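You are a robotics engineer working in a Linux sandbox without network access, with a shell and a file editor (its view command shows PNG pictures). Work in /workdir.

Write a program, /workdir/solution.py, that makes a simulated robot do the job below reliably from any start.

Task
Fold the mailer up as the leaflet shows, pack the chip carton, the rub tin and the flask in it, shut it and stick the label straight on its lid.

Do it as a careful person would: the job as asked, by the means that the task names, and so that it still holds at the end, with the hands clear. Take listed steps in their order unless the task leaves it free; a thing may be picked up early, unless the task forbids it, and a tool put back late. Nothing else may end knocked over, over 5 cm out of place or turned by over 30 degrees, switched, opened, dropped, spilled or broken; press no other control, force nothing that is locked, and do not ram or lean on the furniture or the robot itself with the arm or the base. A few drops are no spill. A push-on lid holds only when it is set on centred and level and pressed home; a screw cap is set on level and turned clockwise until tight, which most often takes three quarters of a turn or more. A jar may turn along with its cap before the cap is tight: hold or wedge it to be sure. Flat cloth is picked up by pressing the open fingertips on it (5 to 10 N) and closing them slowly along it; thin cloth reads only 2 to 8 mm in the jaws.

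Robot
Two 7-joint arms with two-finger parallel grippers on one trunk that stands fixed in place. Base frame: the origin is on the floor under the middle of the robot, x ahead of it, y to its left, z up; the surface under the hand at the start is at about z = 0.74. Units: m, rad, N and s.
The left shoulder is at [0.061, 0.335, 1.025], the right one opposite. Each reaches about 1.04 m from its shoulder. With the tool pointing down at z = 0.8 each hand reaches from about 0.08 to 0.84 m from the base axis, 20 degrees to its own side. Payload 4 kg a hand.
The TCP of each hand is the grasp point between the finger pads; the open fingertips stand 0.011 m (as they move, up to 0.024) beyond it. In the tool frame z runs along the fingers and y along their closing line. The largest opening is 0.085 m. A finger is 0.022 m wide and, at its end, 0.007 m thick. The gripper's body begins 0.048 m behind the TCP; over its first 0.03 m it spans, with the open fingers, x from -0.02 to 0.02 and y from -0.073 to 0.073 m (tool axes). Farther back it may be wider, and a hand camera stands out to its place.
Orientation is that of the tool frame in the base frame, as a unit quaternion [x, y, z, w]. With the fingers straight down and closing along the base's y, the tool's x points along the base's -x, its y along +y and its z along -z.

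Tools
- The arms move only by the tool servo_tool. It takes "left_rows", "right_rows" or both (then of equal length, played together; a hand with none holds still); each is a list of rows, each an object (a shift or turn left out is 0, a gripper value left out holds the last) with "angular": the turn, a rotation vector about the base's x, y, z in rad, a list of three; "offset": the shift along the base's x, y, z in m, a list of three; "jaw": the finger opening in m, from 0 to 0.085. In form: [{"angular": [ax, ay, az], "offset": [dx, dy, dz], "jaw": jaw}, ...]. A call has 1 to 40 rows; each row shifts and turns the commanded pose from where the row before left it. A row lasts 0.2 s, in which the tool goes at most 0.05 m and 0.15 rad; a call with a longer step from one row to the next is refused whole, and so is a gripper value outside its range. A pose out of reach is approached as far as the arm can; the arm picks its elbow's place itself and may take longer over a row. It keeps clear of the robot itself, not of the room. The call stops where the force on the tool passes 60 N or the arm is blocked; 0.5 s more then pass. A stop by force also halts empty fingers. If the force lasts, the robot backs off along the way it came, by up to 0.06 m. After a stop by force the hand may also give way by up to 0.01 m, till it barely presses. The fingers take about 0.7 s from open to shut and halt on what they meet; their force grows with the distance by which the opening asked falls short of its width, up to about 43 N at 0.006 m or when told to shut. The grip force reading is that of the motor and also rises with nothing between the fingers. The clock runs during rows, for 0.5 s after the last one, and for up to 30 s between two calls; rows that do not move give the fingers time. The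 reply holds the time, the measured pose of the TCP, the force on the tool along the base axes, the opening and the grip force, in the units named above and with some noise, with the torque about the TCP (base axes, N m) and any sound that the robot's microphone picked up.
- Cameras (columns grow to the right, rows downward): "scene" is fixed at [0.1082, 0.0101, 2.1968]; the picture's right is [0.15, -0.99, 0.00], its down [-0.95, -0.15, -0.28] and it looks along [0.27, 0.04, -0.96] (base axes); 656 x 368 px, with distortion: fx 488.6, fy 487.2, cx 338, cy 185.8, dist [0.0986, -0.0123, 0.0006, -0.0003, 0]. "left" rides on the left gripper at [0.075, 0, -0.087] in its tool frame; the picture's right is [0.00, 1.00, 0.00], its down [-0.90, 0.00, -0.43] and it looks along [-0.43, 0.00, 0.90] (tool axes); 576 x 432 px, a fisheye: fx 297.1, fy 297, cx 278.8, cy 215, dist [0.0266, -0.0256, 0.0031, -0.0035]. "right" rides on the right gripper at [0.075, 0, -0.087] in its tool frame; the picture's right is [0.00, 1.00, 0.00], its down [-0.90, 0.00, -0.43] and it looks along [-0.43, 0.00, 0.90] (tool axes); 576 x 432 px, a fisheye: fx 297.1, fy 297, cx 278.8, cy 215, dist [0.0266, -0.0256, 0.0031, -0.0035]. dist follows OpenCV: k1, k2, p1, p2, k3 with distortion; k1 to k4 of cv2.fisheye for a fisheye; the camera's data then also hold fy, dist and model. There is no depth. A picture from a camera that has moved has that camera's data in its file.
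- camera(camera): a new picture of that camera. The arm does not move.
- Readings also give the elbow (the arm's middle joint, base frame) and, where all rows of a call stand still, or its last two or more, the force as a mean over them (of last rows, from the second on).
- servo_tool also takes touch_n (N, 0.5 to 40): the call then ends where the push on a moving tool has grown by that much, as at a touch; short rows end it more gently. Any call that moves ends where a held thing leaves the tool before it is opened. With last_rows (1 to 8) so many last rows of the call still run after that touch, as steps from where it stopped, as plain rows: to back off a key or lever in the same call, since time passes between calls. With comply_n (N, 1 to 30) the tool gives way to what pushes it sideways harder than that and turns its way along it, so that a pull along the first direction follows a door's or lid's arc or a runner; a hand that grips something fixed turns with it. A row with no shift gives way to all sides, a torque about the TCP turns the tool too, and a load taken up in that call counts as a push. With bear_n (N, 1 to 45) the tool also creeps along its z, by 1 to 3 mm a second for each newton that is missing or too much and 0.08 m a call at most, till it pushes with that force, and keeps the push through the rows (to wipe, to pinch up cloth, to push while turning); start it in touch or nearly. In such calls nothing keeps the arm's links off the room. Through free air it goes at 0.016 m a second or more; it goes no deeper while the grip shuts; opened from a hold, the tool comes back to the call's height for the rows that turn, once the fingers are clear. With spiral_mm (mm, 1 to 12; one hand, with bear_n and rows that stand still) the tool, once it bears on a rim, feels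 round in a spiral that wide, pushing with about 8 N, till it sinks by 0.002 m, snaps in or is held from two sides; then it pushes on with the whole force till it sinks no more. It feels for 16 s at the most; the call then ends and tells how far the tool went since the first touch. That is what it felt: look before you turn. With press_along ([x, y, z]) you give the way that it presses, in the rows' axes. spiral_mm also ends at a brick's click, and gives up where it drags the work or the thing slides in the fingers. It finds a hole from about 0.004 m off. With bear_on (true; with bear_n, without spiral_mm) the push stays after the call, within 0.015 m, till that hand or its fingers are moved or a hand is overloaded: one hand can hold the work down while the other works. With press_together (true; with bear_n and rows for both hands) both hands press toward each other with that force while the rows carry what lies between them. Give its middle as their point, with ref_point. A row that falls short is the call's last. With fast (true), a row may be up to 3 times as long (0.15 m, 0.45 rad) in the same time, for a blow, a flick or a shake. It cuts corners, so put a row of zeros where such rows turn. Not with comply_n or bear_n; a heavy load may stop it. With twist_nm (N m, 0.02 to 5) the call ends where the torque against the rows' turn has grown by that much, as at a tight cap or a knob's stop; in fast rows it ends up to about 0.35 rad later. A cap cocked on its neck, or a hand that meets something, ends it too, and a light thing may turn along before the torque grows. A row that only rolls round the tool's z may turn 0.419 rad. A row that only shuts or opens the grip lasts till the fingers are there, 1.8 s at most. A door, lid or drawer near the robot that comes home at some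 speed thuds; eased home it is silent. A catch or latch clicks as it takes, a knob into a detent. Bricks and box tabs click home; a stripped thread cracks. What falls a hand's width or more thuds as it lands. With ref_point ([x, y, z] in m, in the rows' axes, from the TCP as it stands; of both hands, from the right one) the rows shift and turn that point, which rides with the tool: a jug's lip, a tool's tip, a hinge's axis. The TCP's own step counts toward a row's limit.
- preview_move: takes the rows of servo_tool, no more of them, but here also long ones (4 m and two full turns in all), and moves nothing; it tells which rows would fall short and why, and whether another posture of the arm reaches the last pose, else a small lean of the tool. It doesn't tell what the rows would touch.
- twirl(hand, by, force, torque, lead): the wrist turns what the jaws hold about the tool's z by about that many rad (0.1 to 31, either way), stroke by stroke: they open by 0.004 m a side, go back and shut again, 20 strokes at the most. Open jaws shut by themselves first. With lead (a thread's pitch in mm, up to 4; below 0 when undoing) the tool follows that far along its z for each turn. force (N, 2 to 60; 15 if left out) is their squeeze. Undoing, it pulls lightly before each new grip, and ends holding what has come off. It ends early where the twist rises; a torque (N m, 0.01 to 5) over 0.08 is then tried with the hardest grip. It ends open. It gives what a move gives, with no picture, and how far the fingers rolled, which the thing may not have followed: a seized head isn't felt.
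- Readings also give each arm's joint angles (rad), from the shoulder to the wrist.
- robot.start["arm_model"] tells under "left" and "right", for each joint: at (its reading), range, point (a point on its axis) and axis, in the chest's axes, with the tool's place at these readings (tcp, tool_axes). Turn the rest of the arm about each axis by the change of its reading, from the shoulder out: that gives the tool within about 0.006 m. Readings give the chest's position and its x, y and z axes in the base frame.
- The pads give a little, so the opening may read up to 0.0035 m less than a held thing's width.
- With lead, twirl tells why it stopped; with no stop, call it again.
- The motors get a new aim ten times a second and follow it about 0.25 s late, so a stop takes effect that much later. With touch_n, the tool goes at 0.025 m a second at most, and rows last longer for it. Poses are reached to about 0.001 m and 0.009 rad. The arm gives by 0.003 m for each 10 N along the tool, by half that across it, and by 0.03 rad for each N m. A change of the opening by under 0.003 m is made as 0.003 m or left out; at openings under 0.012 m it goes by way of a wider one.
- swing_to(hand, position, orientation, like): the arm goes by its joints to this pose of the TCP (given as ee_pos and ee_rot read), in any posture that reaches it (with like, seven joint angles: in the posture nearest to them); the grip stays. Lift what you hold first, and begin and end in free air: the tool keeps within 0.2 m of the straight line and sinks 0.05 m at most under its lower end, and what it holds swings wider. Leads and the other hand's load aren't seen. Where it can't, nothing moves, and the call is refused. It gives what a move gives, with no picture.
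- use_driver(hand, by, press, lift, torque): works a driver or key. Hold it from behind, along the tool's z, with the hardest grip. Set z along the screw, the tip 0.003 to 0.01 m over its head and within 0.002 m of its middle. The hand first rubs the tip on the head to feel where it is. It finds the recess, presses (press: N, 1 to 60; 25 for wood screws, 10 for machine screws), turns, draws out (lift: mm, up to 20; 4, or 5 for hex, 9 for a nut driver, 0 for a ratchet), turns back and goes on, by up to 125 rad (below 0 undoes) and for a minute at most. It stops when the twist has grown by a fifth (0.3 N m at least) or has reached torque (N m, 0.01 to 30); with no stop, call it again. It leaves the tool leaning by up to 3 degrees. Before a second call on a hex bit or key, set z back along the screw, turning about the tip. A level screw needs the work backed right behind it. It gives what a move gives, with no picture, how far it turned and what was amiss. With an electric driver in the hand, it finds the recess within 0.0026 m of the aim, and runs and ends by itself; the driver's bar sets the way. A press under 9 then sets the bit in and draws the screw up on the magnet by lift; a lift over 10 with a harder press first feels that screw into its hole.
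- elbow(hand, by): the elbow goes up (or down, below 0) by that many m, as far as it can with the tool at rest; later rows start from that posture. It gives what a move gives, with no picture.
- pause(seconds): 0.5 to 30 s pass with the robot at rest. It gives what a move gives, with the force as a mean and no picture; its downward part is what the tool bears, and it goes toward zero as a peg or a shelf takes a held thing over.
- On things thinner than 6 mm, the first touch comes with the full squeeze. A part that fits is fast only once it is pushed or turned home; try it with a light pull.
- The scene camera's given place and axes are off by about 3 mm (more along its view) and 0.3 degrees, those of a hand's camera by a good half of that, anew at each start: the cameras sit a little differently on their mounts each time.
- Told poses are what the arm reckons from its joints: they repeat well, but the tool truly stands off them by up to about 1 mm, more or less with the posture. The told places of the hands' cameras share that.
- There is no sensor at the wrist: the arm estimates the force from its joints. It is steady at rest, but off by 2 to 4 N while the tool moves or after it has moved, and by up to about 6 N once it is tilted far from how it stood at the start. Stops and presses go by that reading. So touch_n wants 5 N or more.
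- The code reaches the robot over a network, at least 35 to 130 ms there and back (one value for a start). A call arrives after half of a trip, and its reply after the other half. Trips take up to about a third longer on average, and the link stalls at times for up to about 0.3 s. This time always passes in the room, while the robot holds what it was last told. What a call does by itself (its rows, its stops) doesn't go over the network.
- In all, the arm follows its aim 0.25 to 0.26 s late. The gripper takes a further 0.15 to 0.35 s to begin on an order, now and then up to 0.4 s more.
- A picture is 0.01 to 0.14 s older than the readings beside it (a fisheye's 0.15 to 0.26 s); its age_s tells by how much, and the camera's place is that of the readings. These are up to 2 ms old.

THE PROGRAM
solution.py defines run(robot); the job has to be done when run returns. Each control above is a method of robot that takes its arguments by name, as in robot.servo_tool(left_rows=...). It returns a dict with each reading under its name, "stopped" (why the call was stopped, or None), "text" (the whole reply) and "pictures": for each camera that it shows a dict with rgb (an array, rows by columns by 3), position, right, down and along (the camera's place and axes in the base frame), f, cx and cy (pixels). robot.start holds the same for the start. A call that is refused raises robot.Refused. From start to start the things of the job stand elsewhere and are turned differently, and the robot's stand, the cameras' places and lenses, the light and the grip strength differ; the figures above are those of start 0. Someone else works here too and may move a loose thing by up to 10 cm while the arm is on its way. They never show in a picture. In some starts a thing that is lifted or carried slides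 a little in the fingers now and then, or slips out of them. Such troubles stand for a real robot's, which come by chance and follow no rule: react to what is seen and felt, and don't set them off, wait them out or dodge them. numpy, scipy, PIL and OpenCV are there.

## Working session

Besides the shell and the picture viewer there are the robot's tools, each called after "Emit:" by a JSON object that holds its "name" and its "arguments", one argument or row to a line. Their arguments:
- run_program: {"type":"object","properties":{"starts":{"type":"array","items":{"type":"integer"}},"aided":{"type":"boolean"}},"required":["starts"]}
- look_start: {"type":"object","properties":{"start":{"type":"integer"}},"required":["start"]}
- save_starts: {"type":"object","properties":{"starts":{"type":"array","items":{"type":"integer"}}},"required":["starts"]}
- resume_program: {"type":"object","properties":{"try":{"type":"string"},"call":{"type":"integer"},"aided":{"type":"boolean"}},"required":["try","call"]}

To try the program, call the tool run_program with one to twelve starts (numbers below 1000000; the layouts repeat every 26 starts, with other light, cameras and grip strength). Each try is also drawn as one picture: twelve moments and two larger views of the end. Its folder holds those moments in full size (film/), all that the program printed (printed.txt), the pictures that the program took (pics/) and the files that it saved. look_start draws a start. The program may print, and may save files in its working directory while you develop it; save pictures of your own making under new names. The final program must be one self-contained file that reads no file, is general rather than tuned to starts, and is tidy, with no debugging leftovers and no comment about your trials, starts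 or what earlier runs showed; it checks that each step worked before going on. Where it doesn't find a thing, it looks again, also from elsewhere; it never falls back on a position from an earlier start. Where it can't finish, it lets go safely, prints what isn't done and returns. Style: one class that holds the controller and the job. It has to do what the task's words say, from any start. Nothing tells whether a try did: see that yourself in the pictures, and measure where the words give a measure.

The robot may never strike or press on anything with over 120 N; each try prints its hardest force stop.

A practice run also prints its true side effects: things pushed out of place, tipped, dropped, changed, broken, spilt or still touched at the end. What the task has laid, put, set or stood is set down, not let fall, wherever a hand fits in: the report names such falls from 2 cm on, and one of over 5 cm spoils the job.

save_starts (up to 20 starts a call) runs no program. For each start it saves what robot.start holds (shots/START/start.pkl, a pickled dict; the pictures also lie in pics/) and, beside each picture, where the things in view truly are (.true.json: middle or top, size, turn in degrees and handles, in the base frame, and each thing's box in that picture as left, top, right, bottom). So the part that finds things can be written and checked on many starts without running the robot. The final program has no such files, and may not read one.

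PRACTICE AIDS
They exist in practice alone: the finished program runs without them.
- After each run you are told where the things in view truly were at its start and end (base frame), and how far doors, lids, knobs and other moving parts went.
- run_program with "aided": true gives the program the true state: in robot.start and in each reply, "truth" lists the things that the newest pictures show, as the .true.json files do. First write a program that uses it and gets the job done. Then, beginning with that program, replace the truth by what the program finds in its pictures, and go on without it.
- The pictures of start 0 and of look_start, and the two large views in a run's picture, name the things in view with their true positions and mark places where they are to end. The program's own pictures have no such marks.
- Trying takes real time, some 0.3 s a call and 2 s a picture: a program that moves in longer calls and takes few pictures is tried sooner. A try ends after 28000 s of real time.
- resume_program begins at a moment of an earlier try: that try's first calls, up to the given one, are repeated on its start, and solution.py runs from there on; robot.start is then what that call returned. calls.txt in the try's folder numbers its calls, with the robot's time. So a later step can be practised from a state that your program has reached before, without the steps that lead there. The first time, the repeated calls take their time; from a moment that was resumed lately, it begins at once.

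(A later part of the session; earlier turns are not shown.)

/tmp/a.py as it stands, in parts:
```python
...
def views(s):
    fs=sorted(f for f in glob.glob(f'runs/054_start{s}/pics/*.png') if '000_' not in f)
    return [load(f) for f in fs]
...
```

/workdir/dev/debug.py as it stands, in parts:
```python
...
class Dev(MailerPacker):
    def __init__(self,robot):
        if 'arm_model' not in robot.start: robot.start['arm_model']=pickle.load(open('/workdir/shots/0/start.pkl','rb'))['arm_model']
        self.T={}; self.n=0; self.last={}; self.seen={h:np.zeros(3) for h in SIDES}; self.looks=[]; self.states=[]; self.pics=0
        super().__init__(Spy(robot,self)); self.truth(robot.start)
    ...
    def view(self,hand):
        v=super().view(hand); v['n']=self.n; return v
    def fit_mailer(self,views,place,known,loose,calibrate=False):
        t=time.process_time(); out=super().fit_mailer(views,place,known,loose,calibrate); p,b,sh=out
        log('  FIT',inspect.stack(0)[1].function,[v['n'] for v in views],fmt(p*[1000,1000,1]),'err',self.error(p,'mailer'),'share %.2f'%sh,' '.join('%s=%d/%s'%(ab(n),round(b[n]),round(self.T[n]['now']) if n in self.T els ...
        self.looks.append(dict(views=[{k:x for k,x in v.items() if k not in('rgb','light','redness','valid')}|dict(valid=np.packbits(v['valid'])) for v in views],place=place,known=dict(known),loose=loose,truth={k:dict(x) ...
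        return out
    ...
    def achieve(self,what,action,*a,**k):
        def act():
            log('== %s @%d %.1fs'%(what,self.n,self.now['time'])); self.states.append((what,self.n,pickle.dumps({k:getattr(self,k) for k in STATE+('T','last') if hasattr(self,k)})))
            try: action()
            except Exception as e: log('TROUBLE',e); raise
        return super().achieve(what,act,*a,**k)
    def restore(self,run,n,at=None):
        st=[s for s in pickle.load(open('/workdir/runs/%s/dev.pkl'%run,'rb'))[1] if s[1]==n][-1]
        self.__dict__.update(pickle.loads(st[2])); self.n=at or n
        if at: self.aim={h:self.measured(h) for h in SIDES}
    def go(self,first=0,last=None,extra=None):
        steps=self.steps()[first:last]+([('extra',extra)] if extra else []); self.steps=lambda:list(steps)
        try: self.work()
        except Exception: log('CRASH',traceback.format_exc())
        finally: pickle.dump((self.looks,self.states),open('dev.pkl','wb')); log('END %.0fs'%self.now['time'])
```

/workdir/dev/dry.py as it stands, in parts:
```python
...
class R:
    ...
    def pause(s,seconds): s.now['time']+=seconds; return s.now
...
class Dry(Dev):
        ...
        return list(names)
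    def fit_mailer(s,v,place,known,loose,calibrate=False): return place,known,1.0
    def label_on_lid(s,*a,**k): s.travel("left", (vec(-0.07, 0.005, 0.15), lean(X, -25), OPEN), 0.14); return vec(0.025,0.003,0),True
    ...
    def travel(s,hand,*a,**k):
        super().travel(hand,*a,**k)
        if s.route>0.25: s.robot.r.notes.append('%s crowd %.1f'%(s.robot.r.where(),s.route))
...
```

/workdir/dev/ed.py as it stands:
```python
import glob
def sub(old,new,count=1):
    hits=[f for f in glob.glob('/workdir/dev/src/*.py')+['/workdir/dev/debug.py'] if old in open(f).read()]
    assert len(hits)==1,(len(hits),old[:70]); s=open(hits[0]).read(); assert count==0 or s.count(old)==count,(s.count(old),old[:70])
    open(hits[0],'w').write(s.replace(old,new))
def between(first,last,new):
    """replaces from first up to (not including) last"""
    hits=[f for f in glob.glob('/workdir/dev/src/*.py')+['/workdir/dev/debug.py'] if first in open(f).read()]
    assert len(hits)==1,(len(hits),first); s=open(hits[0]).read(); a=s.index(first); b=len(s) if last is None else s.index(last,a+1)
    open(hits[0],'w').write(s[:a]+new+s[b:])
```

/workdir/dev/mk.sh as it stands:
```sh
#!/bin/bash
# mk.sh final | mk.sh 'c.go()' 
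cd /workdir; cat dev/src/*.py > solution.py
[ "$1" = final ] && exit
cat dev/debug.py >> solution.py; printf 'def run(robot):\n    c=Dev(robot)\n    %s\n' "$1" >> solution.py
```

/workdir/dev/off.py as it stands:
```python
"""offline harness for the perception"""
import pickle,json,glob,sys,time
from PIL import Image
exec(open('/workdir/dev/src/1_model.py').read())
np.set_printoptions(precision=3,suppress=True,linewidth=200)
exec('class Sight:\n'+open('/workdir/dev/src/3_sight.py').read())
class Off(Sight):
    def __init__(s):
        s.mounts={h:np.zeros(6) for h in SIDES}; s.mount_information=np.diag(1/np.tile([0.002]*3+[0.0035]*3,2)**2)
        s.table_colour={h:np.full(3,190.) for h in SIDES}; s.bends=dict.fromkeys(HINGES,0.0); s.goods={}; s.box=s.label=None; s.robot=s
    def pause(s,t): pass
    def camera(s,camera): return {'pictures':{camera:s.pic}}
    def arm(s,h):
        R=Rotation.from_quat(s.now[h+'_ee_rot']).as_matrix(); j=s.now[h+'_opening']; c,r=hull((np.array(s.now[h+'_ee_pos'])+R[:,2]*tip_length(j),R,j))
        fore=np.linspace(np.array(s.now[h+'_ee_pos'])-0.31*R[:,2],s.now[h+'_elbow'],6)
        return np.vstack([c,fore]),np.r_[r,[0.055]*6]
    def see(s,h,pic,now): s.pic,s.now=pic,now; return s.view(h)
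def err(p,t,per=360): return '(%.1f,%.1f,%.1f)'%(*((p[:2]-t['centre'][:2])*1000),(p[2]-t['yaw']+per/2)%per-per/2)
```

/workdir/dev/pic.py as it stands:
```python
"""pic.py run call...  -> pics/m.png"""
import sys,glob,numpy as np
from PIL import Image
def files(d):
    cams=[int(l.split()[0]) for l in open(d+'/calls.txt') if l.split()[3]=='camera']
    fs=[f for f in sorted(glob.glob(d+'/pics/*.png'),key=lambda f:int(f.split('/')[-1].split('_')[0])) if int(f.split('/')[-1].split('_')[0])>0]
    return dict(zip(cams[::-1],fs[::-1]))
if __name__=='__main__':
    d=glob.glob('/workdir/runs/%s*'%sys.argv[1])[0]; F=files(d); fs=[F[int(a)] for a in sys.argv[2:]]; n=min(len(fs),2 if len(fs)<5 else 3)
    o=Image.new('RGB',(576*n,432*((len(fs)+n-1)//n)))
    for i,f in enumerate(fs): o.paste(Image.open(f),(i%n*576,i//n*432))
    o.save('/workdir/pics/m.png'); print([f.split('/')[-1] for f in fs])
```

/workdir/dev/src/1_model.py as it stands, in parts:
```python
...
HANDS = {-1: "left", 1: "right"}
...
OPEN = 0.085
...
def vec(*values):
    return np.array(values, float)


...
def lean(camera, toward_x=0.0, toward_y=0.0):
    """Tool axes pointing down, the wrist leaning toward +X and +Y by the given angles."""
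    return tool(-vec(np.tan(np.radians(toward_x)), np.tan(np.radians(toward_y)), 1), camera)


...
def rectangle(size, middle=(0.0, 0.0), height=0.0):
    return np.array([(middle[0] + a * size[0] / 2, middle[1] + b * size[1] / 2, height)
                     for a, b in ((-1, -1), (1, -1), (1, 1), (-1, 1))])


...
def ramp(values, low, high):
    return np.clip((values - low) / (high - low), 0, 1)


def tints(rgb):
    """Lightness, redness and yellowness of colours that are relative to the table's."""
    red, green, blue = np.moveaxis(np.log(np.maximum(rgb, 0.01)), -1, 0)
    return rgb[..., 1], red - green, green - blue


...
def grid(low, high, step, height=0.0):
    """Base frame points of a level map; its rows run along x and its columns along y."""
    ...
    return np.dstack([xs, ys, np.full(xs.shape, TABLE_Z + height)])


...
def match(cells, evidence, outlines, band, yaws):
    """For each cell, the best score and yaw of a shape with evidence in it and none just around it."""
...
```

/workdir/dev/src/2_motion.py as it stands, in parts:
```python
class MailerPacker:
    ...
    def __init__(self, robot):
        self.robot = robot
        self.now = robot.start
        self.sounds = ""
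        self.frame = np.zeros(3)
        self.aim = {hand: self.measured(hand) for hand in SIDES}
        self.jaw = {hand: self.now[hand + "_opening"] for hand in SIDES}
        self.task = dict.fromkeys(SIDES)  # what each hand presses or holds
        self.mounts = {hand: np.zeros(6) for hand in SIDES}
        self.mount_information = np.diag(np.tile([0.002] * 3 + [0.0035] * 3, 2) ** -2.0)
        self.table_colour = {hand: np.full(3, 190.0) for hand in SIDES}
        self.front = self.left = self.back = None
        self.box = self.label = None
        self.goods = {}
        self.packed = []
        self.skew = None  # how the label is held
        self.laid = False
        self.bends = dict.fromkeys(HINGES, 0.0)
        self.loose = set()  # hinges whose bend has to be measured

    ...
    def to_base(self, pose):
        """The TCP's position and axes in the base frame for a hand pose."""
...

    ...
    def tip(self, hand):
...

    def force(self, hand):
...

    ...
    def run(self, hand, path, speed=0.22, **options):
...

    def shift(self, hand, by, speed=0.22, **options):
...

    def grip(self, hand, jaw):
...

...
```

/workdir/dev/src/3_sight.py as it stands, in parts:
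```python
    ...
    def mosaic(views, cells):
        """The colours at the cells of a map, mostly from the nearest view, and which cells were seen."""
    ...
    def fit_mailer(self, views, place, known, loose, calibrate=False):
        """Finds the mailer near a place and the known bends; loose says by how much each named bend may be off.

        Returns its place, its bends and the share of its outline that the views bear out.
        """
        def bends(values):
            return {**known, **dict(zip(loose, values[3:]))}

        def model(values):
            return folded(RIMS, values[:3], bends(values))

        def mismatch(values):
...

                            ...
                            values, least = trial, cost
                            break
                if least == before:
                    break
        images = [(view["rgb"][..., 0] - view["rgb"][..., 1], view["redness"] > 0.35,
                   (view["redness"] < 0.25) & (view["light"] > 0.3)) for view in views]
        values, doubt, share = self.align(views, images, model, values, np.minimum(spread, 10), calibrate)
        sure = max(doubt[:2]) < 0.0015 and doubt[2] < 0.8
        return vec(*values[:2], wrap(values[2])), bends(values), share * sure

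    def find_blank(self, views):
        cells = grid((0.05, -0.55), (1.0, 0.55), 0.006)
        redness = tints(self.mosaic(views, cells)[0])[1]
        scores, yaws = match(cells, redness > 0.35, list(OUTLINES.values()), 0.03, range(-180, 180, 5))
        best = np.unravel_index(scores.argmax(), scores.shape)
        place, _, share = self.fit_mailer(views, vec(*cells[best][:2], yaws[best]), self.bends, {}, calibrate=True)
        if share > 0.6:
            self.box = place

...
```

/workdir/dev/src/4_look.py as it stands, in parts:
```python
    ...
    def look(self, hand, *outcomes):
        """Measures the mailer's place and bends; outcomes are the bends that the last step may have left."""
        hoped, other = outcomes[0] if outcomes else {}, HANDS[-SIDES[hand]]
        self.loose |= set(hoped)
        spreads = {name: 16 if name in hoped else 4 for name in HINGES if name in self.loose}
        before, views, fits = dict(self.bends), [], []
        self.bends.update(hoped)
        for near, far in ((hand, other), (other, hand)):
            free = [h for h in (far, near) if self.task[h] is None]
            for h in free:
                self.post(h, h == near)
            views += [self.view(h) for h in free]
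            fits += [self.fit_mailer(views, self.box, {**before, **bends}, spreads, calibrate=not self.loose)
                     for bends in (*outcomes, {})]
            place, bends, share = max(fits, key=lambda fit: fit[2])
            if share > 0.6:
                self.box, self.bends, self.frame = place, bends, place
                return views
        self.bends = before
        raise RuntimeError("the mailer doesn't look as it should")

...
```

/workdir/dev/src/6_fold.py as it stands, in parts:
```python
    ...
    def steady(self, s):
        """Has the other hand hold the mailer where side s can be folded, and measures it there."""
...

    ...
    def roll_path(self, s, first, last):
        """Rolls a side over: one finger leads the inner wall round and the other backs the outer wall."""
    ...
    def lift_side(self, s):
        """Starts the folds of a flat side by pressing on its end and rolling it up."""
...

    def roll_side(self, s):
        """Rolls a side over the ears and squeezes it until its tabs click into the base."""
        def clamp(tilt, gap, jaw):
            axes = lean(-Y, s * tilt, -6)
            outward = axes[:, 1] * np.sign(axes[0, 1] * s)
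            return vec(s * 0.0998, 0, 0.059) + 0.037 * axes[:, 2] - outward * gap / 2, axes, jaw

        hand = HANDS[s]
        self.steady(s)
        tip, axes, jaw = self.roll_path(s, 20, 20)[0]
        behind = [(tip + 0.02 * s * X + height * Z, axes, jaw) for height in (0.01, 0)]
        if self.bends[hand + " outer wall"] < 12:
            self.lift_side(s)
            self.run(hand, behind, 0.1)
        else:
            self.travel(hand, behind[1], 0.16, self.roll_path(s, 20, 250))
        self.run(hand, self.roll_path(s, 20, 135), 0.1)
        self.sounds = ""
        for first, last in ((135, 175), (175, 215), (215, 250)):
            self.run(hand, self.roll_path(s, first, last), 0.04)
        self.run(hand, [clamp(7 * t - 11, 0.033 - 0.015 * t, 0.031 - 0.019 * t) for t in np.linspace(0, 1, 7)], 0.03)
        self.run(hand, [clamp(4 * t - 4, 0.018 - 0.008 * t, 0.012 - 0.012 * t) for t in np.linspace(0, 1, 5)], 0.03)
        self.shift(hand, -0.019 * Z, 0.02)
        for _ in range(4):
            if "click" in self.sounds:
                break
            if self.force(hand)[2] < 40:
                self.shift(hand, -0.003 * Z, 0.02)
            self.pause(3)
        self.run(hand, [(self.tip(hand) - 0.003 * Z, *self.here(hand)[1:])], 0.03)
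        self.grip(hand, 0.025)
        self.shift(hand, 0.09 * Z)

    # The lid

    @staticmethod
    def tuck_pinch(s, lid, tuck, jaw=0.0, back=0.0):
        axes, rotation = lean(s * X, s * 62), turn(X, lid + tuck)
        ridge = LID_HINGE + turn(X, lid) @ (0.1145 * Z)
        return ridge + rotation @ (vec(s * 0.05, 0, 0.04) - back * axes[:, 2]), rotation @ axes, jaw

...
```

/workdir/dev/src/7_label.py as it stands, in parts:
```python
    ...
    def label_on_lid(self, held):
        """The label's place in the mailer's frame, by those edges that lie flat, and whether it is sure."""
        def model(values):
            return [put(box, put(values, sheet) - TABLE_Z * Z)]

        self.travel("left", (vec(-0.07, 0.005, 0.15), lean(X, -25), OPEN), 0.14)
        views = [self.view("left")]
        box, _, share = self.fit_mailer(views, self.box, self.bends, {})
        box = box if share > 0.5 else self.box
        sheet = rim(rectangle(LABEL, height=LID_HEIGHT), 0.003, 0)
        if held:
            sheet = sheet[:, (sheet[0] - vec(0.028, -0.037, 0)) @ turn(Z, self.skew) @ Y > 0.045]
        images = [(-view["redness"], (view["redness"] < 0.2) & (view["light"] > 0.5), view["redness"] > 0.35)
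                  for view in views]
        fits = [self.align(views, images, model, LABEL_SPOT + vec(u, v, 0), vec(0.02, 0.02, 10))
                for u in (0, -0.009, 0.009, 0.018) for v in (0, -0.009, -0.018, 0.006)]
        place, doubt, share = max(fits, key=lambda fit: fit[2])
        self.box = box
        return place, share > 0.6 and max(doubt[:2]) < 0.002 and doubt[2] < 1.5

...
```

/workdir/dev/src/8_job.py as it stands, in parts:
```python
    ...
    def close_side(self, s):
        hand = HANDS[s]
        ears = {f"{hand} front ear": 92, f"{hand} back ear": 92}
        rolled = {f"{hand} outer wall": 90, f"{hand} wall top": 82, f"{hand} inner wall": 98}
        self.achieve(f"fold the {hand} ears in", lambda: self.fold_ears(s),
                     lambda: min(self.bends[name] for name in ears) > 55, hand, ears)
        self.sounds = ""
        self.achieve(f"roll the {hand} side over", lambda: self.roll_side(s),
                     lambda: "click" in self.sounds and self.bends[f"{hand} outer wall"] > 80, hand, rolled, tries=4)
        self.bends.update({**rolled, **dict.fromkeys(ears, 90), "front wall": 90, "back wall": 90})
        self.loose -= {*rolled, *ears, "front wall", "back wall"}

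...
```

Emit:
{"name": "resume_program", "arguments": {
  "try": "061_start30",
  "call": 283,
  "aided": true
}}

```text
start 30: the program ran to its end; ended at 688 s after 17 calls; force stops 0; side effects: wm box front is still touched; picture: runs/062_start30/film.png
truly, at the start (base frame, m): mailer middle [0.528, -0.062, 0.741], turned -130.0 degrees; chip carton middle [0.697, 0.254, 0.748], turned -51.0 degrees; mailer inside top [0.531, -0.065, 0.743], turned -130.0 degrees; rub tin middle [0.398, 0.31, 0.748], turned 2.0 degrees; flask middle [0.585, 0.297, 0.748], turned -66.0 degrees; label middle [0.405, -0.372, 0.815], turned -86.0 degrees; mailer left front ear middle [0.535, 0.091, 0.741], turned to -0.0 degrees (shut 90.0, open 0.0); mailer right back ear middle [0.52, -0.215, 0.741], turned to 0.0 degrees (shut 90.0, open 0.0); mailer right outer wall middle [0.441, -0.164, 0.741], turned to -0.0 degrees (shut 90.0, open 0.0); mailer left inner wall middle [0.664, 0.099, 0.741], turned to 0.0 degrees (shut 90.0, open 0.0); mailer left wall top middle [0.639, 0.07, 0.741], turned to 0.0 degrees (shut 90.0, open 0.0); mailer right wall top middle [0.416, -0.194, 0.741], turned to 0.0 degrees (shut 90.0, open 0.0); label feeder middle [0.439, -0.369, 0.777], turned -86.0 degrees; mailer left outer wall middle [0.614, 0.04, 0.741], turned to -0.0 degrees (shut 90.0, open 0.0); mailer right inner wall middle [0.391, -0.223, 0.741], turned to 0.0 degrees (shut 90.0, open 0.0); mailer right lid wing middle [0.597, -0.27, 0.741], turned to 0.0 degrees (shut 90.0, open 0.0)
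truly, at the end (base frame, m): mailer middle [0.453, 0.096, 0.742], turned -90.0 degrees; chip carton middle [0.697, 0.254, 0.748], turned -51.0 degrees; mailer inside top [0.457, 0.096, 0.744], turned -90.0 degrees; rub tin middle [0.398, 0.31, 0.748], turned 2.0 degrees; flask middle [0.585, 0.297, 0.748], turned -66.0 degrees; mailer right inner wall middle [0.453, -0.013, 0.814], turned to 73.4 degrees (shut 90.0, open 0.0); mailer left front ear middle [0.418, 0.191, 0.777], turned to 89.5 degrees (shut 90.0, open 0.0); mailer right lid wing middle [0.514, -0.017, 0.871], turned to 0.0 degrees (shut 90.0, open 0.0); mailer front wall middle [0.392, 0.095, 0.777], turned to 88.4 degrees (shut 90.0, open 0.0); mailer left wall top middle [0.451, 0.191, 0.813], turned to 84.1 degrees (shut 90.0, open 0.0); mailer left inner wall middle [0.452, 0.187, 0.779], turned to 95.3 degrees (shut 90.0, open 0.0); mailer right wall top middle [0.453, -0.047, 0.801], turned to 39.0 degrees (shut 90.0, open 0.0); mailer left outer wall middle [0.452, 0.194, 0.778], turned to 89.6 degrees (shut 90.0, open 0.0); mailer right back ear middle [0.486, 0.001, 0.777], turned to 89.0 degrees (shut 90.0, open 0.0); mailer right front ear middle [0.419, 0.0, 0.777], turned to 88.9 degrees (shut 90.0, open 0.0); mailer right outer wall middle [0.453, -0.025, 0.77], turned to 51.5 degrees (shut 90.0, open 0.0)
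truly, parts that move: mailer left front ear turns from 90 (shut) to 0 (open) degrees: -0 at the start, -64.3 to 152.2 on the way, 89.5 at the end; mailer right back ear turns from 90 (shut) to 0 (open) degrees: 0 at the start, -66 to 151.5 on the way, 89 at the end; mailer right outer wall turns from 90 (shut) to 0 (open) degrees: -0 at the start, -1.3 to 90.4 on the way, 51.5 at the end; mailer left inner wall turns from 90 (shut) to 0 (open) degrees: 0 at the start, 0 to 109.5 on the way, 95.3 at the end; mailer left wall top turns from 90 (shut) to 0 (open) degrees: 0 at the start, 0 to 91.8 on the way, 84.1 at the end; mailer right wall top turns from 90 (shut) to 0 (open) degrees: 0 at the start, -0.9 to 70 on the way, 39 at the end; mailer left outer wall turns from 90 (shut) to 0 (open) degrees: -0 at the start, -0 to 90.3 on the way, 89.6 at the end; mailer right inner wall turns from 90 (shut) to 0 (open) degrees: 0 at the start, -0.1 to 137.8 on the way, 73.4 at the end
```

```bash
cd /workdir/dev; ./L | cut -c1-150
```

```text
/workdir/runs/062_start30
284 673s t<work r(94,4,22) F(-3,-1,0) o13.3  | riw=122 row=90 rwt=52
287 675s t<work r(94,11,20) F(-2,-0,-0) o13.3  
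288 676s t<work r(94,13,15) F(-2,-0,1) o13.3  
289 677s t<work r(94,13,12) F(-1,1,2) o13.7  
290 677s t<work r(93,13,10) F(-1,0,5) o13.7  
291 678s t<work r(93,13,9) F(0,-0,11) o13.7  | rwt=54
292 679s t<work r(94,12,9) F(-0,-0,14) o13.7  | riw=115 rwt=61
293 680s t<work r(93,13,8) F(1,-1,18) o13.7  | riw=107 rwt=70
294 680s t<work r(93,13,8) F(2,-2,24) o13.7  
298 685s t<work r(94,12,8) F(-3,2,3) o13.3  
299 686s t<work r(94,12,9) F(-2,1,4) o25.4  | rwt=66
300 688s t<work l(-50,-59,44) F(2,1,-5) o2.7 r(94,12,98) F(-1,-1,1) o25.4  | riw=73 rwt=39
END 688s
```

```bash
cd /workdir/dev; cat > /tmp/x.py <<'E'
c.restore('061_start30',270,294); h='right'; s=1; c.jaw[h]=0.013
    def t():
        R=lean(-Y,0,-14); c.aim[h]=c.to_base((vec(0.094,0.012,-0.004),R,0.013))
        for i in range(8):
            c.shift(h,-0.003*Z,0.02)
            if 'click' in c.now['text'] or c.force(h)[2]>45: break
        c.view(h); c.pause(3)
        if 'click' not in c.sounds: c.grip(h,0.0); c.pause(2)
        c.view('left')
    c.go(0,0,t)
E
./mk.sh "$(cat /tmp/x.py)"
```

```text
(no output)
```

Emit:
{"name": "resume_program", "arguments": {
  "try": "062_start30",
  "call": 294,
  "aided": true
}}

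```text
start 30: the program ran to its end; ended at 694 s after 12 calls; force stops 0; side effects: wm box front is still touched; wm box right side is still touched; wm box right roll is still touched; wm box right inner is still touched; picture: runs/063_start30/film.png
truly, at the start (base frame, m): mailer middle [0.528, -0.062, 0.741], turned -130.0 degrees; chip carton middle [0.697, 0.254, 0.748], turned -51.0 degrees; mailer inside top [0.531, -0.065, 0.743], turned -130.0 degrees; rub tin middle [0.398, 0.31, 0.748], turned 2.0 degrees; flask middle [0.585, 0.297, 0.748], turned -66.0 degrees; label middle [0.405, -0.372, 0.815], turned -86.0 degrees; mailer left front ear middle [0.535, 0.091, 0.741], turned to -0.0 degrees (shut 90.0, open 0.0); mailer right back ear middle [0.52, -0.215, 0.741], turned to 0.0 degrees (shut 90.0, open 0.0); mailer right outer wall middle [0.441, -0.164, 0.741], turned to -0.0 degrees (shut 90.0, open 0.0); mailer left inner wall middle [0.664, 0.099, 0.741], turned to 0.0 degrees (shut 90.0, open 0.0); mailer left wall top middle [0.639, 0.07, 0.741], turned to 0.0 degrees (shut 90.0, open 0.0); mailer right wall top middle [0.416, -0.194, 0.741], turned to 0.0 degrees (shut 90.0, open 0.0); label feeder middle [0.439, -0.369, 0.777], turned -86.0 degrees; mailer left outer wall middle [0.614, 0.04, 0.741], turned to -0.0 degrees (shut 90.0, open 0.0); mailer right inner wall middle [0.391, -0.223, 0.741], turned to 0.0 degrees (shut 90.0, open 0.0); mailer right lid wing middle [0.597, -0.27, 0.741], turned to 0.0 degrees (shut 90.0, open 0.0)
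truly, at the end (base frame, m): mailer middle [0.451, 0.096, 0.742], turned -90.0 degrees; chip carton middle [0.697, 0.254, 0.748], turned -51.0 degrees; mailer inside top [0.455, 0.096, 0.744], turned -90.0 degrees; rub tin middle [0.398, 0.31, 0.748], turned 2.0 degrees; flask middle [0.585, 0.297, 0.748], turned -66.0 degrees; label middle [0.405, -0.372, 0.815], turned -86.0 degrees; mailer right outer wall middle [0.452, -0.003, 0.777], turned to 89.8 degrees (shut 90.0, open 0.0); mailer right inner wall middle [0.452, 0.005, 0.78], turned to 107.8 degrees (shut 90.0, open 0.0); mailer right front ear middle [0.418, 0.0, 0.777], turned to 89.5 degrees (shut 90.0, open 0.0); mailer right wall top middle [0.452, 0.0, 0.814], turned to 69.9 degrees (shut 90.0, open 0.0); mailer left front ear middle [0.417, 0.19, 0.778], turned to 89.5 degrees (shut 90.0, open 0.0); mailer front wall middle [0.391, 0.095, 0.777], turned to 88.0 degrees (shut 90.0, open 0.0); mailer left wall top middle [0.451, 0.191, 0.814], turned to 84.1 degrees (shut 90.0, open 0.0); mailer left inner wall middle [0.451, 0.187, 0.779], turned to 95.3 degrees (shut 90.0, open 0.0); mailer left outer wall middle [0.451, 0.194, 0.778], turned to 89.6 degrees (shut 90.0, open 0.0); mailer left back ear middle [0.484, 0.191, 0.777], turned to 89.5 degrees (shut 90.0, open 0.0)
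truly, parts that move: mailer left front ear turns from 90 (shut) to 0 (open) degrees: -0 at the start, -0 to 89.5 on the way, 89.5 at the end; mailer right back ear turns from 90 (shut) to 0 (open) degrees: 0 at the start, 0 to 0 on the way, 0 at the end; mailer right outer wall turns from 90 (shut) to 0 (open) degrees: -0 at the start, -0 to 90.4 on the way, 89.8 at the end; mailer left inner wall turns from 90 (shut) to 0 (open) degrees: 0 at the start, 0 to 95.3 on the way, 95.3 at the end; mailer left wall top turns from 90 (shut) to 0 (open) degrees: 0 at the start, 0 to 84.1 on the way, 84.1 at the end; mailer right wall top turns from 90 (shut) to 0 (open) degrees: 0 at the start, 0 to 70.5 on the way, 69.9 at the end; mailer left outer wall turns from 90 (shut) to 0 (open) degrees: -0 at the start, -0 to 89.6 on the way, 89.6 at the end; mailer right inner wall turns from 90 (shut) to 0 (open) degrees: 0 at the start, 0 to 123.6 on the way, 107.8 at the end
```

```bash
cd /workdir/dev; ./L | cut -c1-150; python pic.py 063 $(grep camera ../runs/063_start30/calls.txt | tail -2 | cut -d' ' -f1)
```

```text
/workdir/runs/063_start30
295 681s t<work r(93,13,8) F(4,-3,30) o13.7  | riw=106 row=90 rwt=70
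296 682s t<work r(93,13,7) F(5,-5,35) o13.7  
297 683s t<work r(93,13,7) F(6,-6,41) o14.0  
298 683s t<work r(93,13,7) F(7,-6,45) o14.0  
299 684s t<work r(93,13,7) F(9,-7,50) o14.0  
303 690s t<work r(93,14,7) F(7,-4,50) o13.3  
END 694s
['347_right.png', '352_left.png']
```

View /workdir/pics/m.png

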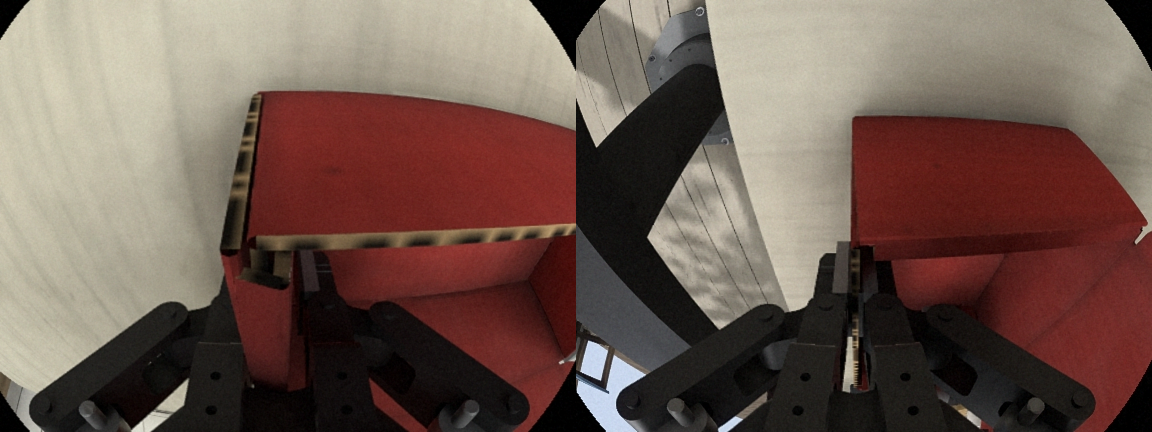

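```bash
cd /workdir/dev; cat > /tmp/x.py <<'E'
c.restore('061_start30',270,283); h='right'; s=1; c.jaw[h]=0.0
    def t():
        c.grip(h,0.013)
        R=lean(-Y,0,-25)
        c.run(h,[(vec(0.094,0.03,0.023),R,0.013)],0.04)
        c.run(h,[(vec(0.094,0.03,0.015),R,0.013)],0.04)
        for i in range(10):
            c.shift(h,-0.004*Z,0.02)
            if 'click' in c.now['text'] or c.force(h)[2]>42: break
        c.view(h); c.pause(2); c.run(h,[(c.tip(h)+0.004*Z,R,0.013)],0.03); c.grip(h,0.025); c.shift(h,0.09*Z)
    c.go(0,0,t)
E
./mk.sh "$(cat /tmp/x.py)"
```

```text
(no output)
```

Emit:
{"name": "resume_program", "arguments": {
  "try": "061_start30",
  "call": 283,
  "aided": true
}}

```text
start 30: the program ran to its end; ended at 687 s after 15 calls; force stops 0; side effects: wm box front is still touched; picture: runs/064_start30/film.png
truly, at the start (base frame, m): mailer middle [0.528, -0.062, 0.741], turned -130.0 degrees; chip carton middle [0.697, 0.254, 0.748], turned -51.0 degrees; mailer inside top [0.531, -0.065, 0.743], turned -130.0 degrees; rub tin middle [0.398, 0.31, 0.748], turned 2.0 degrees; flask middle [0.585, 0.297, 0.748], turned -66.0 degrees; label middle [0.405, -0.372, 0.815], turned -86.0 degrees; mailer left front ear middle [0.535, 0.091, 0.741], turned to -0.0 degrees (shut 90.0, open 0.0); mailer right back ear middle [0.52, -0.215, 0.741], turned to 0.0 degrees (shut 90.0, open 0.0); mailer right outer wall middle [0.441, -0.164, 0.741], turned to -0.0 degrees (shut 90.0, open 0.0); mailer left inner wall middle [0.664, 0.099, 0.741], turned to 0.0 degrees (shut 90.0, open 0.0); mailer left wall top middle [0.639, 0.07, 0.741], turned to 0.0 degrees (shut 90.0, open 0.0); mailer right wall top middle [0.416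, -0.194, 0.741], turned to 0.0 degrees (shut 90.0, open 0.0); label feeder middle [0.439, -0.369, 0.777], turned -86.0 degrees; mailer left outer wall middle [0.614, 0.04, 0.741], turned to -0.0 degrees (shut 90.0, open 0.0); mailer right inner wall middle [0.391, -0.223, 0.741], turned to 0.0 degrees (shut 90.0, open 0.0); mailer right lid wing middle [0.597, -0.27, 0.741], turned to 0.0 degrees (shut 90.0, open 0.0)
truly, at the end (base frame, m): mailer middle [0.451, 0.095, 0.742], turned -90.0 degrees; chip carton middle [0.697, 0.254, 0.748], turned -51.0 degrees; mailer inside top [0.455, 0.095, 0.744], turned -90.0 degrees; rub tin middle [0.398, 0.31, 0.748], turned 2.0 degrees; flask middle [0.585, 0.297, 0.748], turned -66.0 degrees; label middle [0.405, -0.372, 0.815], turned -86.0 degrees; mailer right lid wing middle [0.511, -0.019, 0.872], turned to 0.0 degrees (shut 90.0, open 0.0); mailer left front ear middle [0.418, 0.19, 0.777], turned to 89.5 degrees (shut 90.0, open 0.0); mailer right inner wall middle [0.45, -0.014, 0.814], turned to 73.4 degrees (shut 90.0, open 0.0); mailer front wall middle [0.391, 0.095, 0.777], turned to 89.0 degrees (shut 90.0, open 0.0); mailer left wall top middle [0.45, 0.19, 0.814], turned to 84.0 degrees (shut 90.0, open 0.0); mailer left inner wall middle [0.451, 0.186, 0.779], turned to 95.4 degrees (shut 90.0, open 0.0); mailer left outer wall middle [0.451, 0.194, 0.778], turned to 89.6 degrees (shut 90.0, open 0.0); mailer right wall top middle [0.45, -0.047, 0.802], turned to 39.6 degrees (shut 90.0, open 0.0); mailer lid middle [0.511, 0.095, 0.872], turned to -0.0 degrees (shut 90.0, open 0.0); mailer left back ear middle [0.484, 0.19, 0.778], turned to 89.5 degrees (shut 90.0, open 0.0)
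truly, parts that move: mailer left front ear turns from 90 (shut) to 0 (open) degrees: -0 at the start, -0 to 89.5 on the way, 89.5 at the end; mailer right back ear turns from 90 (shut) to 0 (open) degrees: 0 at the start, 0 to 0 on the way, 0 at the end; mailer right outer wall turns from 90 (shut) to 0 (open) degrees: -0 at the start, -0 to 90.4 on the way, 89.5 at the end; mailer left inner wall turns from 90 (shut) to 0 (open) degrees: 0 at the start, 0 to 95.4 on the way, 95.4 at the end; mailer left wall top turns from 90 (shut) to 0 (open) degrees: 0 at the start, 0 to 84.1 on the way, 84 at the end; mailer right wall top turns from 90 (shut) to 0 (open) degrees: 0 at the start, 0 to 71 on the way, 39.6 at the end; mailer left outer wall turns from 90 (shut) to 0 (open) degrees: -0 at the start, -0 to 89.6 on the way, 89.6 at the end; mailer right inner wall turns from 90 (shut) to 0 (open) degrees: 0 at the start, 0 to 123.9 on the way, 73.4 at the end
```

```bash
cd /workdir/dev; ./L | cut -c1-150
```

```text
/workdir/runs/064_start30
284 673s t<work r(94,4,22) F(-3,-1,0) o13.3  | riw=122 row=90 rwt=52
285 674s t<work r(93,29,23) F(-1,-3,-2) o13.7  | mailer(455,95,742,-89,1)
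286 675s t<work r(93,31,17) F(-1,1,4) o13.7  
287 676s t<work r(93,31,17) F(0,-1,11) o13.7  | mailer(452,95,742,-90,0)
288 676s t<work r(93,31,16) F(1,-2,17) o13.7  | riw=116 rwt=60
289 677s t<work r(93,31,14) F(2,-3,22) o13.7  | riw=106 rwt=70
290 678s t<work r(93,31,14) F(3,-4,28) o13.7  
291 678s t<work r(93,31,14) F(5,-5,36) o13.7  
292 679s t<work l(-50,-60,44) F(2,2,-5) o3.1 r(92,31,14) F(7,-7,44) o14.0  
296 685s t<work r(93,31,17) F(-0,0,-1) o13.3  | riw=112 rwt=64
297 686s t<work r(92,31,18) F(-1,1,0) o25.4  | rwt=58
298 687s t<work r(93,31,108) F(-1,1,-0) o25.4  | riw=73 rwt=40
END 687s
```

```bash
cd /workdir/dev; sed -i 's/0\.013/0.0098/g; s/0,-25)/0,-22)/' /tmp/x.py; ./mk.sh "$(cat /tmp/x.py)"
```

```text
(no output)
```

Emit:
{"name": "resume_program", "arguments": {
  "try": "061_start30",
  "call": 283,
  "aided": true
}}

```text
start 30: the program ran to its end; ended at 687 s after 14 calls; force stops 0; side effects: wm box front is still touched; picture: runs/065_start30/film.png
truly, at the start (base frame, m): mailer middle [0.528, -0.062, 0.741], turned -130.0 degrees; chip carton middle [0.697, 0.254, 0.748], turned -51.0 degrees; mailer inside top [0.531, -0.065, 0.743], turned -130.0 degrees; rub tin middle [0.398, 0.31, 0.748], turned 2.0 degrees; flask middle [0.585, 0.297, 0.748], turned -66.0 degrees; label middle [0.405, -0.372, 0.815], turned -86.0 degrees; mailer left front ear middle [0.535, 0.091, 0.741], turned to -0.0 degrees (shut 90.0, open 0.0); mailer right back ear middle [0.52, -0.215, 0.741], turned to 0.0 degrees (shut 90.0, open 0.0); mailer right outer wall middle [0.441, -0.164, 0.741], turned to -0.0 degrees (shut 90.0, open 0.0); mailer left inner wall middle [0.664, 0.099, 0.741], turned to 0.0 degrees (shut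 90.0, open 0.0); mailer left wall top middle [0.639, 0.07, 0.741], turned to 0.0 degrees (shut 90.0, open 0.0); mailer right wall top middle [0.416, -0.194, 0.741], turned to 0.0 degrees (shut 90.0, open 0.0); label feeder middle [0.439, -0.369, 0.777], turned -86.0 degrees; mailer left outer wall middle [0.614, 0.04, 0.741], turned to -0.0 degrees (shut 90.0, open 0.0); mailer right inner wall middle [0.391, -0.223, 0.741], turned to 0.0 degrees (shut 90.0, open 0.0); mailer right lid wing middle [0.597, -0.27, 0.741], turned to 0.0 degrees (shut 90.0, open 0.0)
truly, at the end (base frame, m): mailer middle [0.455, 0.096, 0.743], turned -89.0 degrees; chip carton middle [0.697, 0.254, 0.748], turned -51.0 degrees; mailer inside top [0.459, 0.096, 0.745], turned -89.0 degrees; rub tin middle [0.398, 0.31, 0.748], turned 2.0 degrees; flask middle [0.585, 0.297, 0.748], turned -66.0 degrees; label middle [0.405, -0.372, 0.815], turned -86.0 degrees; mailer right lid wing middle [0.514, -0.016, 0.873], turned to 0.0 degrees (shut 90.0, open 0.0); mailer left front ear middle [0.42, 0.191, 0.777], turned to 89.5 degrees (shut 90.0, open 0.0); mailer right wall top middle [0.455, 0.001, 0.815], turned to 85.6 degrees (shut 90.0, open 0.0); mailer front wall middle [0.395, 0.095, 0.777], turned to 89.0 degrees (shut 90.0, open 0.0); mailer left wall top middle [0.452, 0.191, 0.815], turned to 84.1 degrees (shut 90.0, open 0.0); mailer left inner wall middle [0.453, 0.188, 0.78], turned to 95.3 degrees (shut 90.0, open 0.0); mailer left outer wall middle [0.453, 0.195, 0.779], turned to 89.6 degrees (shut 90.0, open 0.0); mailer right inner wall middle [0.456, 0.005, 0.78], turned to 93.8 degrees (shut 90.0, open 0.0); mailer right outer wall middle [0.456, -0.002, 0.779],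 turned to 89.6 degrees (shut 90.0, open 0.0); mailer lid middle [0.513, 0.097, 0.873], turned to 0.1 degrees (shut 90.0, open 0.0)
truly, parts that move: mailer left front ear turns from 90 (shut) to 0 (open) degrees: -0 at the start, -0 to 89.5 on the way, 89.5 at the end; mailer right back ear turns from 90 (shut) to 0 (open) degrees: 0 at the start, 0 to 0 on the way, 0 at the end; mailer right outer wall turns from 90 (shut) to 0 (open) degrees: -0 at the start, -0 to 90.4 on the way, 89.6 at the end; mailer left inner wall turns from 90 (shut) to 0 (open) degrees: 0 at the start, 0 to 95.3 on the way, 95.3 at the end; mailer left wall top turns from 90 (shut) to 0 (open) degrees: 0 at the start, 0 to 84.1 on the way, 84.1 at the end; mailer right wall top turns from 90 (shut) to 0 (open) degrees: 0 at the start, 0 to 86.3 on the way, 85.6 at the end; mailer left outer wall turns from 90 (shut) to 0 (open) degrees: -0 at the start, -0 to 89.6 on the way, 89.6 at the end; mailer right inner wall turns from 90 (shut) to 0 (open) degrees: 0 at the start, 0 to 124.1 on the way, 93.8 at the end
```

```bash
cd /workdir/dev; ./L | cut -c1-150
```

```text
/workdir/runs/065_start30
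284 673s t<work r(94,4,22) F(-3,0,-0) o12.5  | riw=124 row=90 rwt=51
285 674s t<work l(-50,-54,44) F(2,7,-4) o3.1 r(92,25,22) F(-2,-7,-1) o11.7  | mailer(461,98,743,-88,1) rwt=55
286 675s t<work r(92,29,17) F(-1,-3,3) o11.7  | mailer(457,97,742,-88,0) riw=122
287 676s t<work r(93,30,14) F(-1,-2,6) o10.9  | rwt=58
288 677s t<work r(93,30,14) F(1,-4,13) o10.9  | riw=120
289 678s t<work l(-51,-57,44) F(1,2,-2) o3.1 r(92,30,12) F(0,-4,18) o10.9  | riw=110 rwt=69
290 679s t<work r(93,30,13) F(-1,0,2) o10.5 !! stopped in row 1 (right hand): the held thing left the tool; the commanded pose is now the measured one
291 680s t<work r(92,31,11) F(2,-3,23) o10.9 !! heard: click, click | riw=94 rwt=86
295 685s t<work r(92,31,13) F(-1,-1,-0) o10.5  
296 686s t<work r(92,31,15) F(-3,-0,1) o25.4  
297 687s t<work r(91,31,105) F(-1,0,0) o25.4  
END 687s
```

```bash
cd /workdir/dev; python - <<'E'
from ed import *
between('    def roll_side(self, s):','    # The lid','''    def roll_side(self, s):
        """Rolls a side over the ears, or catches one that has sprung back, and squeezes it flat."""
        def backing(point, tilt, gap, jaw):
            axes = lean(-Y, s * tilt, -6)
            return point - axes[:, 1] * np.sign(axes[0, 1] * s) * gap / 2, axes, jaw

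        def clamp(tilt, gap, jaw):
            return backing(vec(s * 0.0998, 0, 0.059) + 0.037 * lean(-Y, s * tilt, -6)[:, 2], tilt, gap, jaw)

        hand = HANDS[s]
        self.steady(s)
        if self.bends[hand + " inner wall"] > 50:
            self.travel(hand, backing(vec(s * 0.18, 0, 0.04), 38, OPEN, OPEN), 0.13, self.roll_path(s, 195, 250))
            self.run(hand, [backing(vec(s * 0.106, 0, 0.045), 38, OPEN, OPEN)] + self.roll_path(s, 195, 215), 0.05)
        else:
            self.lift_side(s)
            tip, axes, jaw = self.roll_path(s, 20, 20)[0]
            self.run(hand, [(tip + 0.02 * s * X + z * Z, axes, jaw) for z in (0.01, 0)] + self.roll_path(s, 20, 135), 0.1)
            self.run(hand, self.roll_path(s, 135, 175), 0.04)
            self.run(hand, self.roll_path(s, 175, 215), 0.04)
        self.sounds = ""
        self.run(hand, self.roll_path(s, 215, 250), 0.04)
        self.run(hand, [clamp(7 * t - 11, 0.033 - 0.015 * t, 0.031 - 0.019 * t) for t in np.linspace(0, 1, 7)], 0.03)
        self.run(hand, [clamp(4 * t - 4, 0.018 - 0.008 * t, 0.012 - 0.012 * t) for t in np.linspace(0, 1, 5)], 0.03)
        self.seat_side(s)

    def seat_side(self, s):
        """With the fingers lightly astride a rolled side, presses its top with the palm until the tabs click."""
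        hand, axes = HANDS[s], lean(-Y, 0, -22)
        for jaw in (0.0095, 0.0085, 0.0075):
            self.grip(hand, 0.016)
            self.run(hand, [(vec(s * 0.094, 0.028, z), axes, 0.016) for z in (0.023, 0.018)], 0.04)
            self.grip(hand, jaw)
            for _ in range(12):
                if "click" in self.sounds or self.force(hand)[2] > 42:
                    break
                self.shift(hand, -0.004 * Z, 0.02)
            self.pause(1 if "click" in self.sounds else 4)
            self.run(hand, [(self.tip(hand) + 0.002 * Z, axes, jaw)], 0.04)
            if "click" in self.sounds:
                break
        self.grip(hand, 0.025)
        self.shift(hand, 0.09 * Z)

''')
sub('''        self.sounds = ""
        self.achieve(f"roll''','''        sprung = dict(zip(rolled, (52, 40, 74)))
        self.sounds = ""
        self.achieve(f"roll''')
sub("hand, rolled, tries=4)","hand, rolled, sprung, tries=4)")
sub('''        Returns its place, its bends and the share of its outline that the views bear out.''','''        Returns its place, its bends, the share of its outline that the views bear out, and a misfit
        by which fits to the same views can be ranked.''')
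sub("bends(values), share * sure","bends(values), share * sure, mismatch(values)")
sub("place, _, share = self.fit_mailer(","place, _, share, _ = self.fit_mailer(",0) if 0 else None
import glob
for f in glob.glob('src/*.py'):
    s=open(f).read(); t=s.replace("place, _, share = self.fit_mailer(","place, _, share, _ = self.fit_mailer(").replace("box, _, share = self.fit_mailer(","box, _, share, _ = self.fit_mailer(")
    open(f,'w').write(t)
sub('''            fits += [self.fit_mailer(views, self.box, {**before, **bends}, spreads, calibrate=not self.loose)
                     for bends in (*outcomes, {})]
            place, bends, share = max(fits, key=lambda fit: fit[2])
''','''            fits = [self.fit_mailer(views, self.box, {**before, **bends}, spreads, calibrate=not self.loose)
                    for bends in (*outcomes, {})]
            place, bends, share, _ = min(fits, key=lambda fit: (fit[2] <= 0.6, fit[3]))
''')
sub("before, views, fits = dict(self.bends), [], []","before, views = dict(self.bends), []")
sub("p,b,sh=out","p,b,sh,mis=out"); sub("'share %.2f'%sh,","'share %.2f'%sh,'m%d'%mis,")
sub("v=super().view(hand); v['n']=self.n; return v","v=super().view(hand); v['n']=self.n; self.views[self.n]=({k:x for k,x in v.items() if k not in('rgb','light','redness','valid')}|dict(valid=np.packbits(v['valid']),colour=self.table_colour[hand],truth={k:dict(x) for k,x in self.T.items()},box=self.box,bends=dict(self.bends))); return v")
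sub("self.T={}; self.n=0;","self.T={}; self.views={}; self.n=0;"); sub("pickle.dump((self.looks,self.states),","pickle.dump((self.looks,self.states,self.views),")
E
sed -i 's/return place,known,1.0/return place,known,1.0,0/' dry.py
cat > t_fit.py <<'E'
"""re-rank saved looks: python t_fit.py runs..."""
exec(open('/workdir/dev/off.py').read()); sys.path.insert(0,'/workdir/dev'); from pic import files
def load(F,v,colour):
    v=dict(v); rgb=np.array(Image.open(F[v['n']]).convert('RGB')).astype(np.float32)+4
    v['valid']=np.unpackbits(v['valid'])[:432*576].reshape(432,576)>0; v['rgb']=rgb/colour
    v['light'],v['redness'],_=tints(cv2.GaussianBlur(v['rgb'],(0,0),0.8)); return v
ab=lambda n:''.join(w[0] for w in n.split())
if __name__=='__main__':
  for p in sys.argv[1:]:
    for d in sorted(glob.glob('/workdir/runs/%s*'%p)):
        F=files(d); groups={}
        for L in pickle.load(open(d+'/dev.pkl','rb'))[0]: groups.setdefault(tuple(v['n'] for v in L['views']),[]).append(L)
        for k,g in groups.items():
            if len(g)<2: continue
            out=[]
            for L in g:
                pl,b,sh,mis=Off().fit_mailer([load(F,v,L['colour'][v['hand']]) for v in L['views']],L['place'],L['known'],L['loose'])
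                e=max([(abs(b[n]-L['truth'][n]['now']),ab(n)) for n in L['loose'] if n in L['truth'] and L['loose'][n]>10] or [(0,'')])
                out.append((sh<=0.6,mis,sh,e))
            m=min(out)
            if m[3][0]>15 or sorted(o[1] for o in out)[1]-m[1]<60 and max(o[3][0] for o in out)>15: print(d[-11:],k,['%d %.2f %s%d'%(o[1]-m[1],o[2],o[3][1],o[3][0]) for o in out])
E
time python t_fit.py 059 061 2>&1 | tail -30
```

```text
059_start17 (450, 452) ['0 0.77 l22', '124 0.82 t46']
061_start30 (270,) ['0 0.99 rbe2', '5 0.99 rfe89']
061_start30 (296,) ['-803 0.55 rwt74', '0 0.71 row166']
061_start30 (324,) ['0 0.77 rwt45', '61 0.65 row126']
061_start30 (342,) ['100 0.80 riw111', '0 0.91 riw102']
061_start30 (370,) ['2710 0.00 riw112', '0 0.84 riw103']
061_start33 (198, 200) ['0 0.90 lfe31', '54 0.90 lfe31']
061_start33 (245,) ['5 0.96 lbe5', '0 0.97 lbe205']
061_start33 (259,) ['0 0.95 lbe5', '8 0.97 lbe205']
061_start42 (245,) ['3 0.95 lfe4', '0 0.96 lfe87']
061_start42 (259,) ['0 0.97 lbe4', '5 0.98 lfe89']
061_start47 (298,) ['0 0.98 rbe3', '0 0.98 rfe89']
061_start47 (312,) ['1 0.98 rfe2', '0 0.98 rfe89']
061_start51 (230, 232) ['0 0.91 lfe29', '51 0.91 lfe29']
061_start51 (338,) ['3 0.99 rbe2', '0 0.99 rfe91']
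061_start51 (366,) ['0 0.77 rwt40', '228 0.66 row166']
061_start51 (387,) ['3698 0.00 riw88', '0 0.89 riw112']
061_start51 (410,) ['1279 0.63 riw113', '0 0.83 riw108']
061_start51 (438,) ['0 0.51 riw70', '414 0.00 riw90']
061_start51 (438, 442) ['1698 0.00 riw108', '0 0.00 riw111']
real	0m38.142s
user	0m36.019s
sys	0m0.785s
```

```bash
cd /workdir/dev; python - <<'E'
from ed import *
sub("min(fits, key=lambda fit: (fit[2] <= 0.6, fit[3]))","min(fits, key=lambda fit: fit[3] + 150 * (fit[2] <= 0.6))")
E
cat > t_g2.py <<'E'
exec(open('/workdir/dev/off.py').read()); sys.path.insert(0,'/workdir/dev'); from pic import files
import re
def pic_view(o,f):
    j=json.load(open(f.replace('.png','.json'))); j['rgb']=np.array(Image.open(f).convert('RGB')); h='left' if 'left' in f else 'right'
    o.arm=lambda h:([],[]); return o.see(h,j,{h+'_opening':0.085})
if __name__=='__main__':
    F=files('/workdir/runs/061_start38'); o=Off(); ims=[]
    for n in (43,46):
        v=pic_view(o,F[n]); cells=grid((0.52,0.11),(0.69,0.245),0.0025,0.012); col,seen=o.mosaic([v],cells)
        light,redness,yel=tints(cv2.GaussianBlur(col,(0,0),0.7))
        red=ramp(redness,0.15,0.4).astype(np.float32); r=cv2.morphologyEx(red,cv2.MORPH_CLOSE,cv2.getStructuringElement(cv2.MORPH_ELLIPSE,(19,19))); r2=r*ramp(cv2.blur(r-red,(15,15)),0.05,0.2)
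        print(match(cells,r2*seen,[rectangle((0.078,0.046))],0.014,range(0,180,3))[0].max(),o.table_colour)
        ims.append(np.hstack([np.clip(col*0.7,0,1)]+[np.dstack([x]*3) for x in (red,r,r2)]))
    Image.fromarray((np.vstack(ims)*255).astype(np.uint8)).resize((880,544),0).save('/workdir/pics/m.png')
E
python t_g2.py
```

```text
0.72862244 {'left': array([193.435, 188.621, 172.993], dtype=float32), 'right': array([190., 190., 190.])}
0.43848285 {'left': array([184.777, 179.74 , 164.455], dtype=float32), 'right': array([190., 190., 190.])}
```

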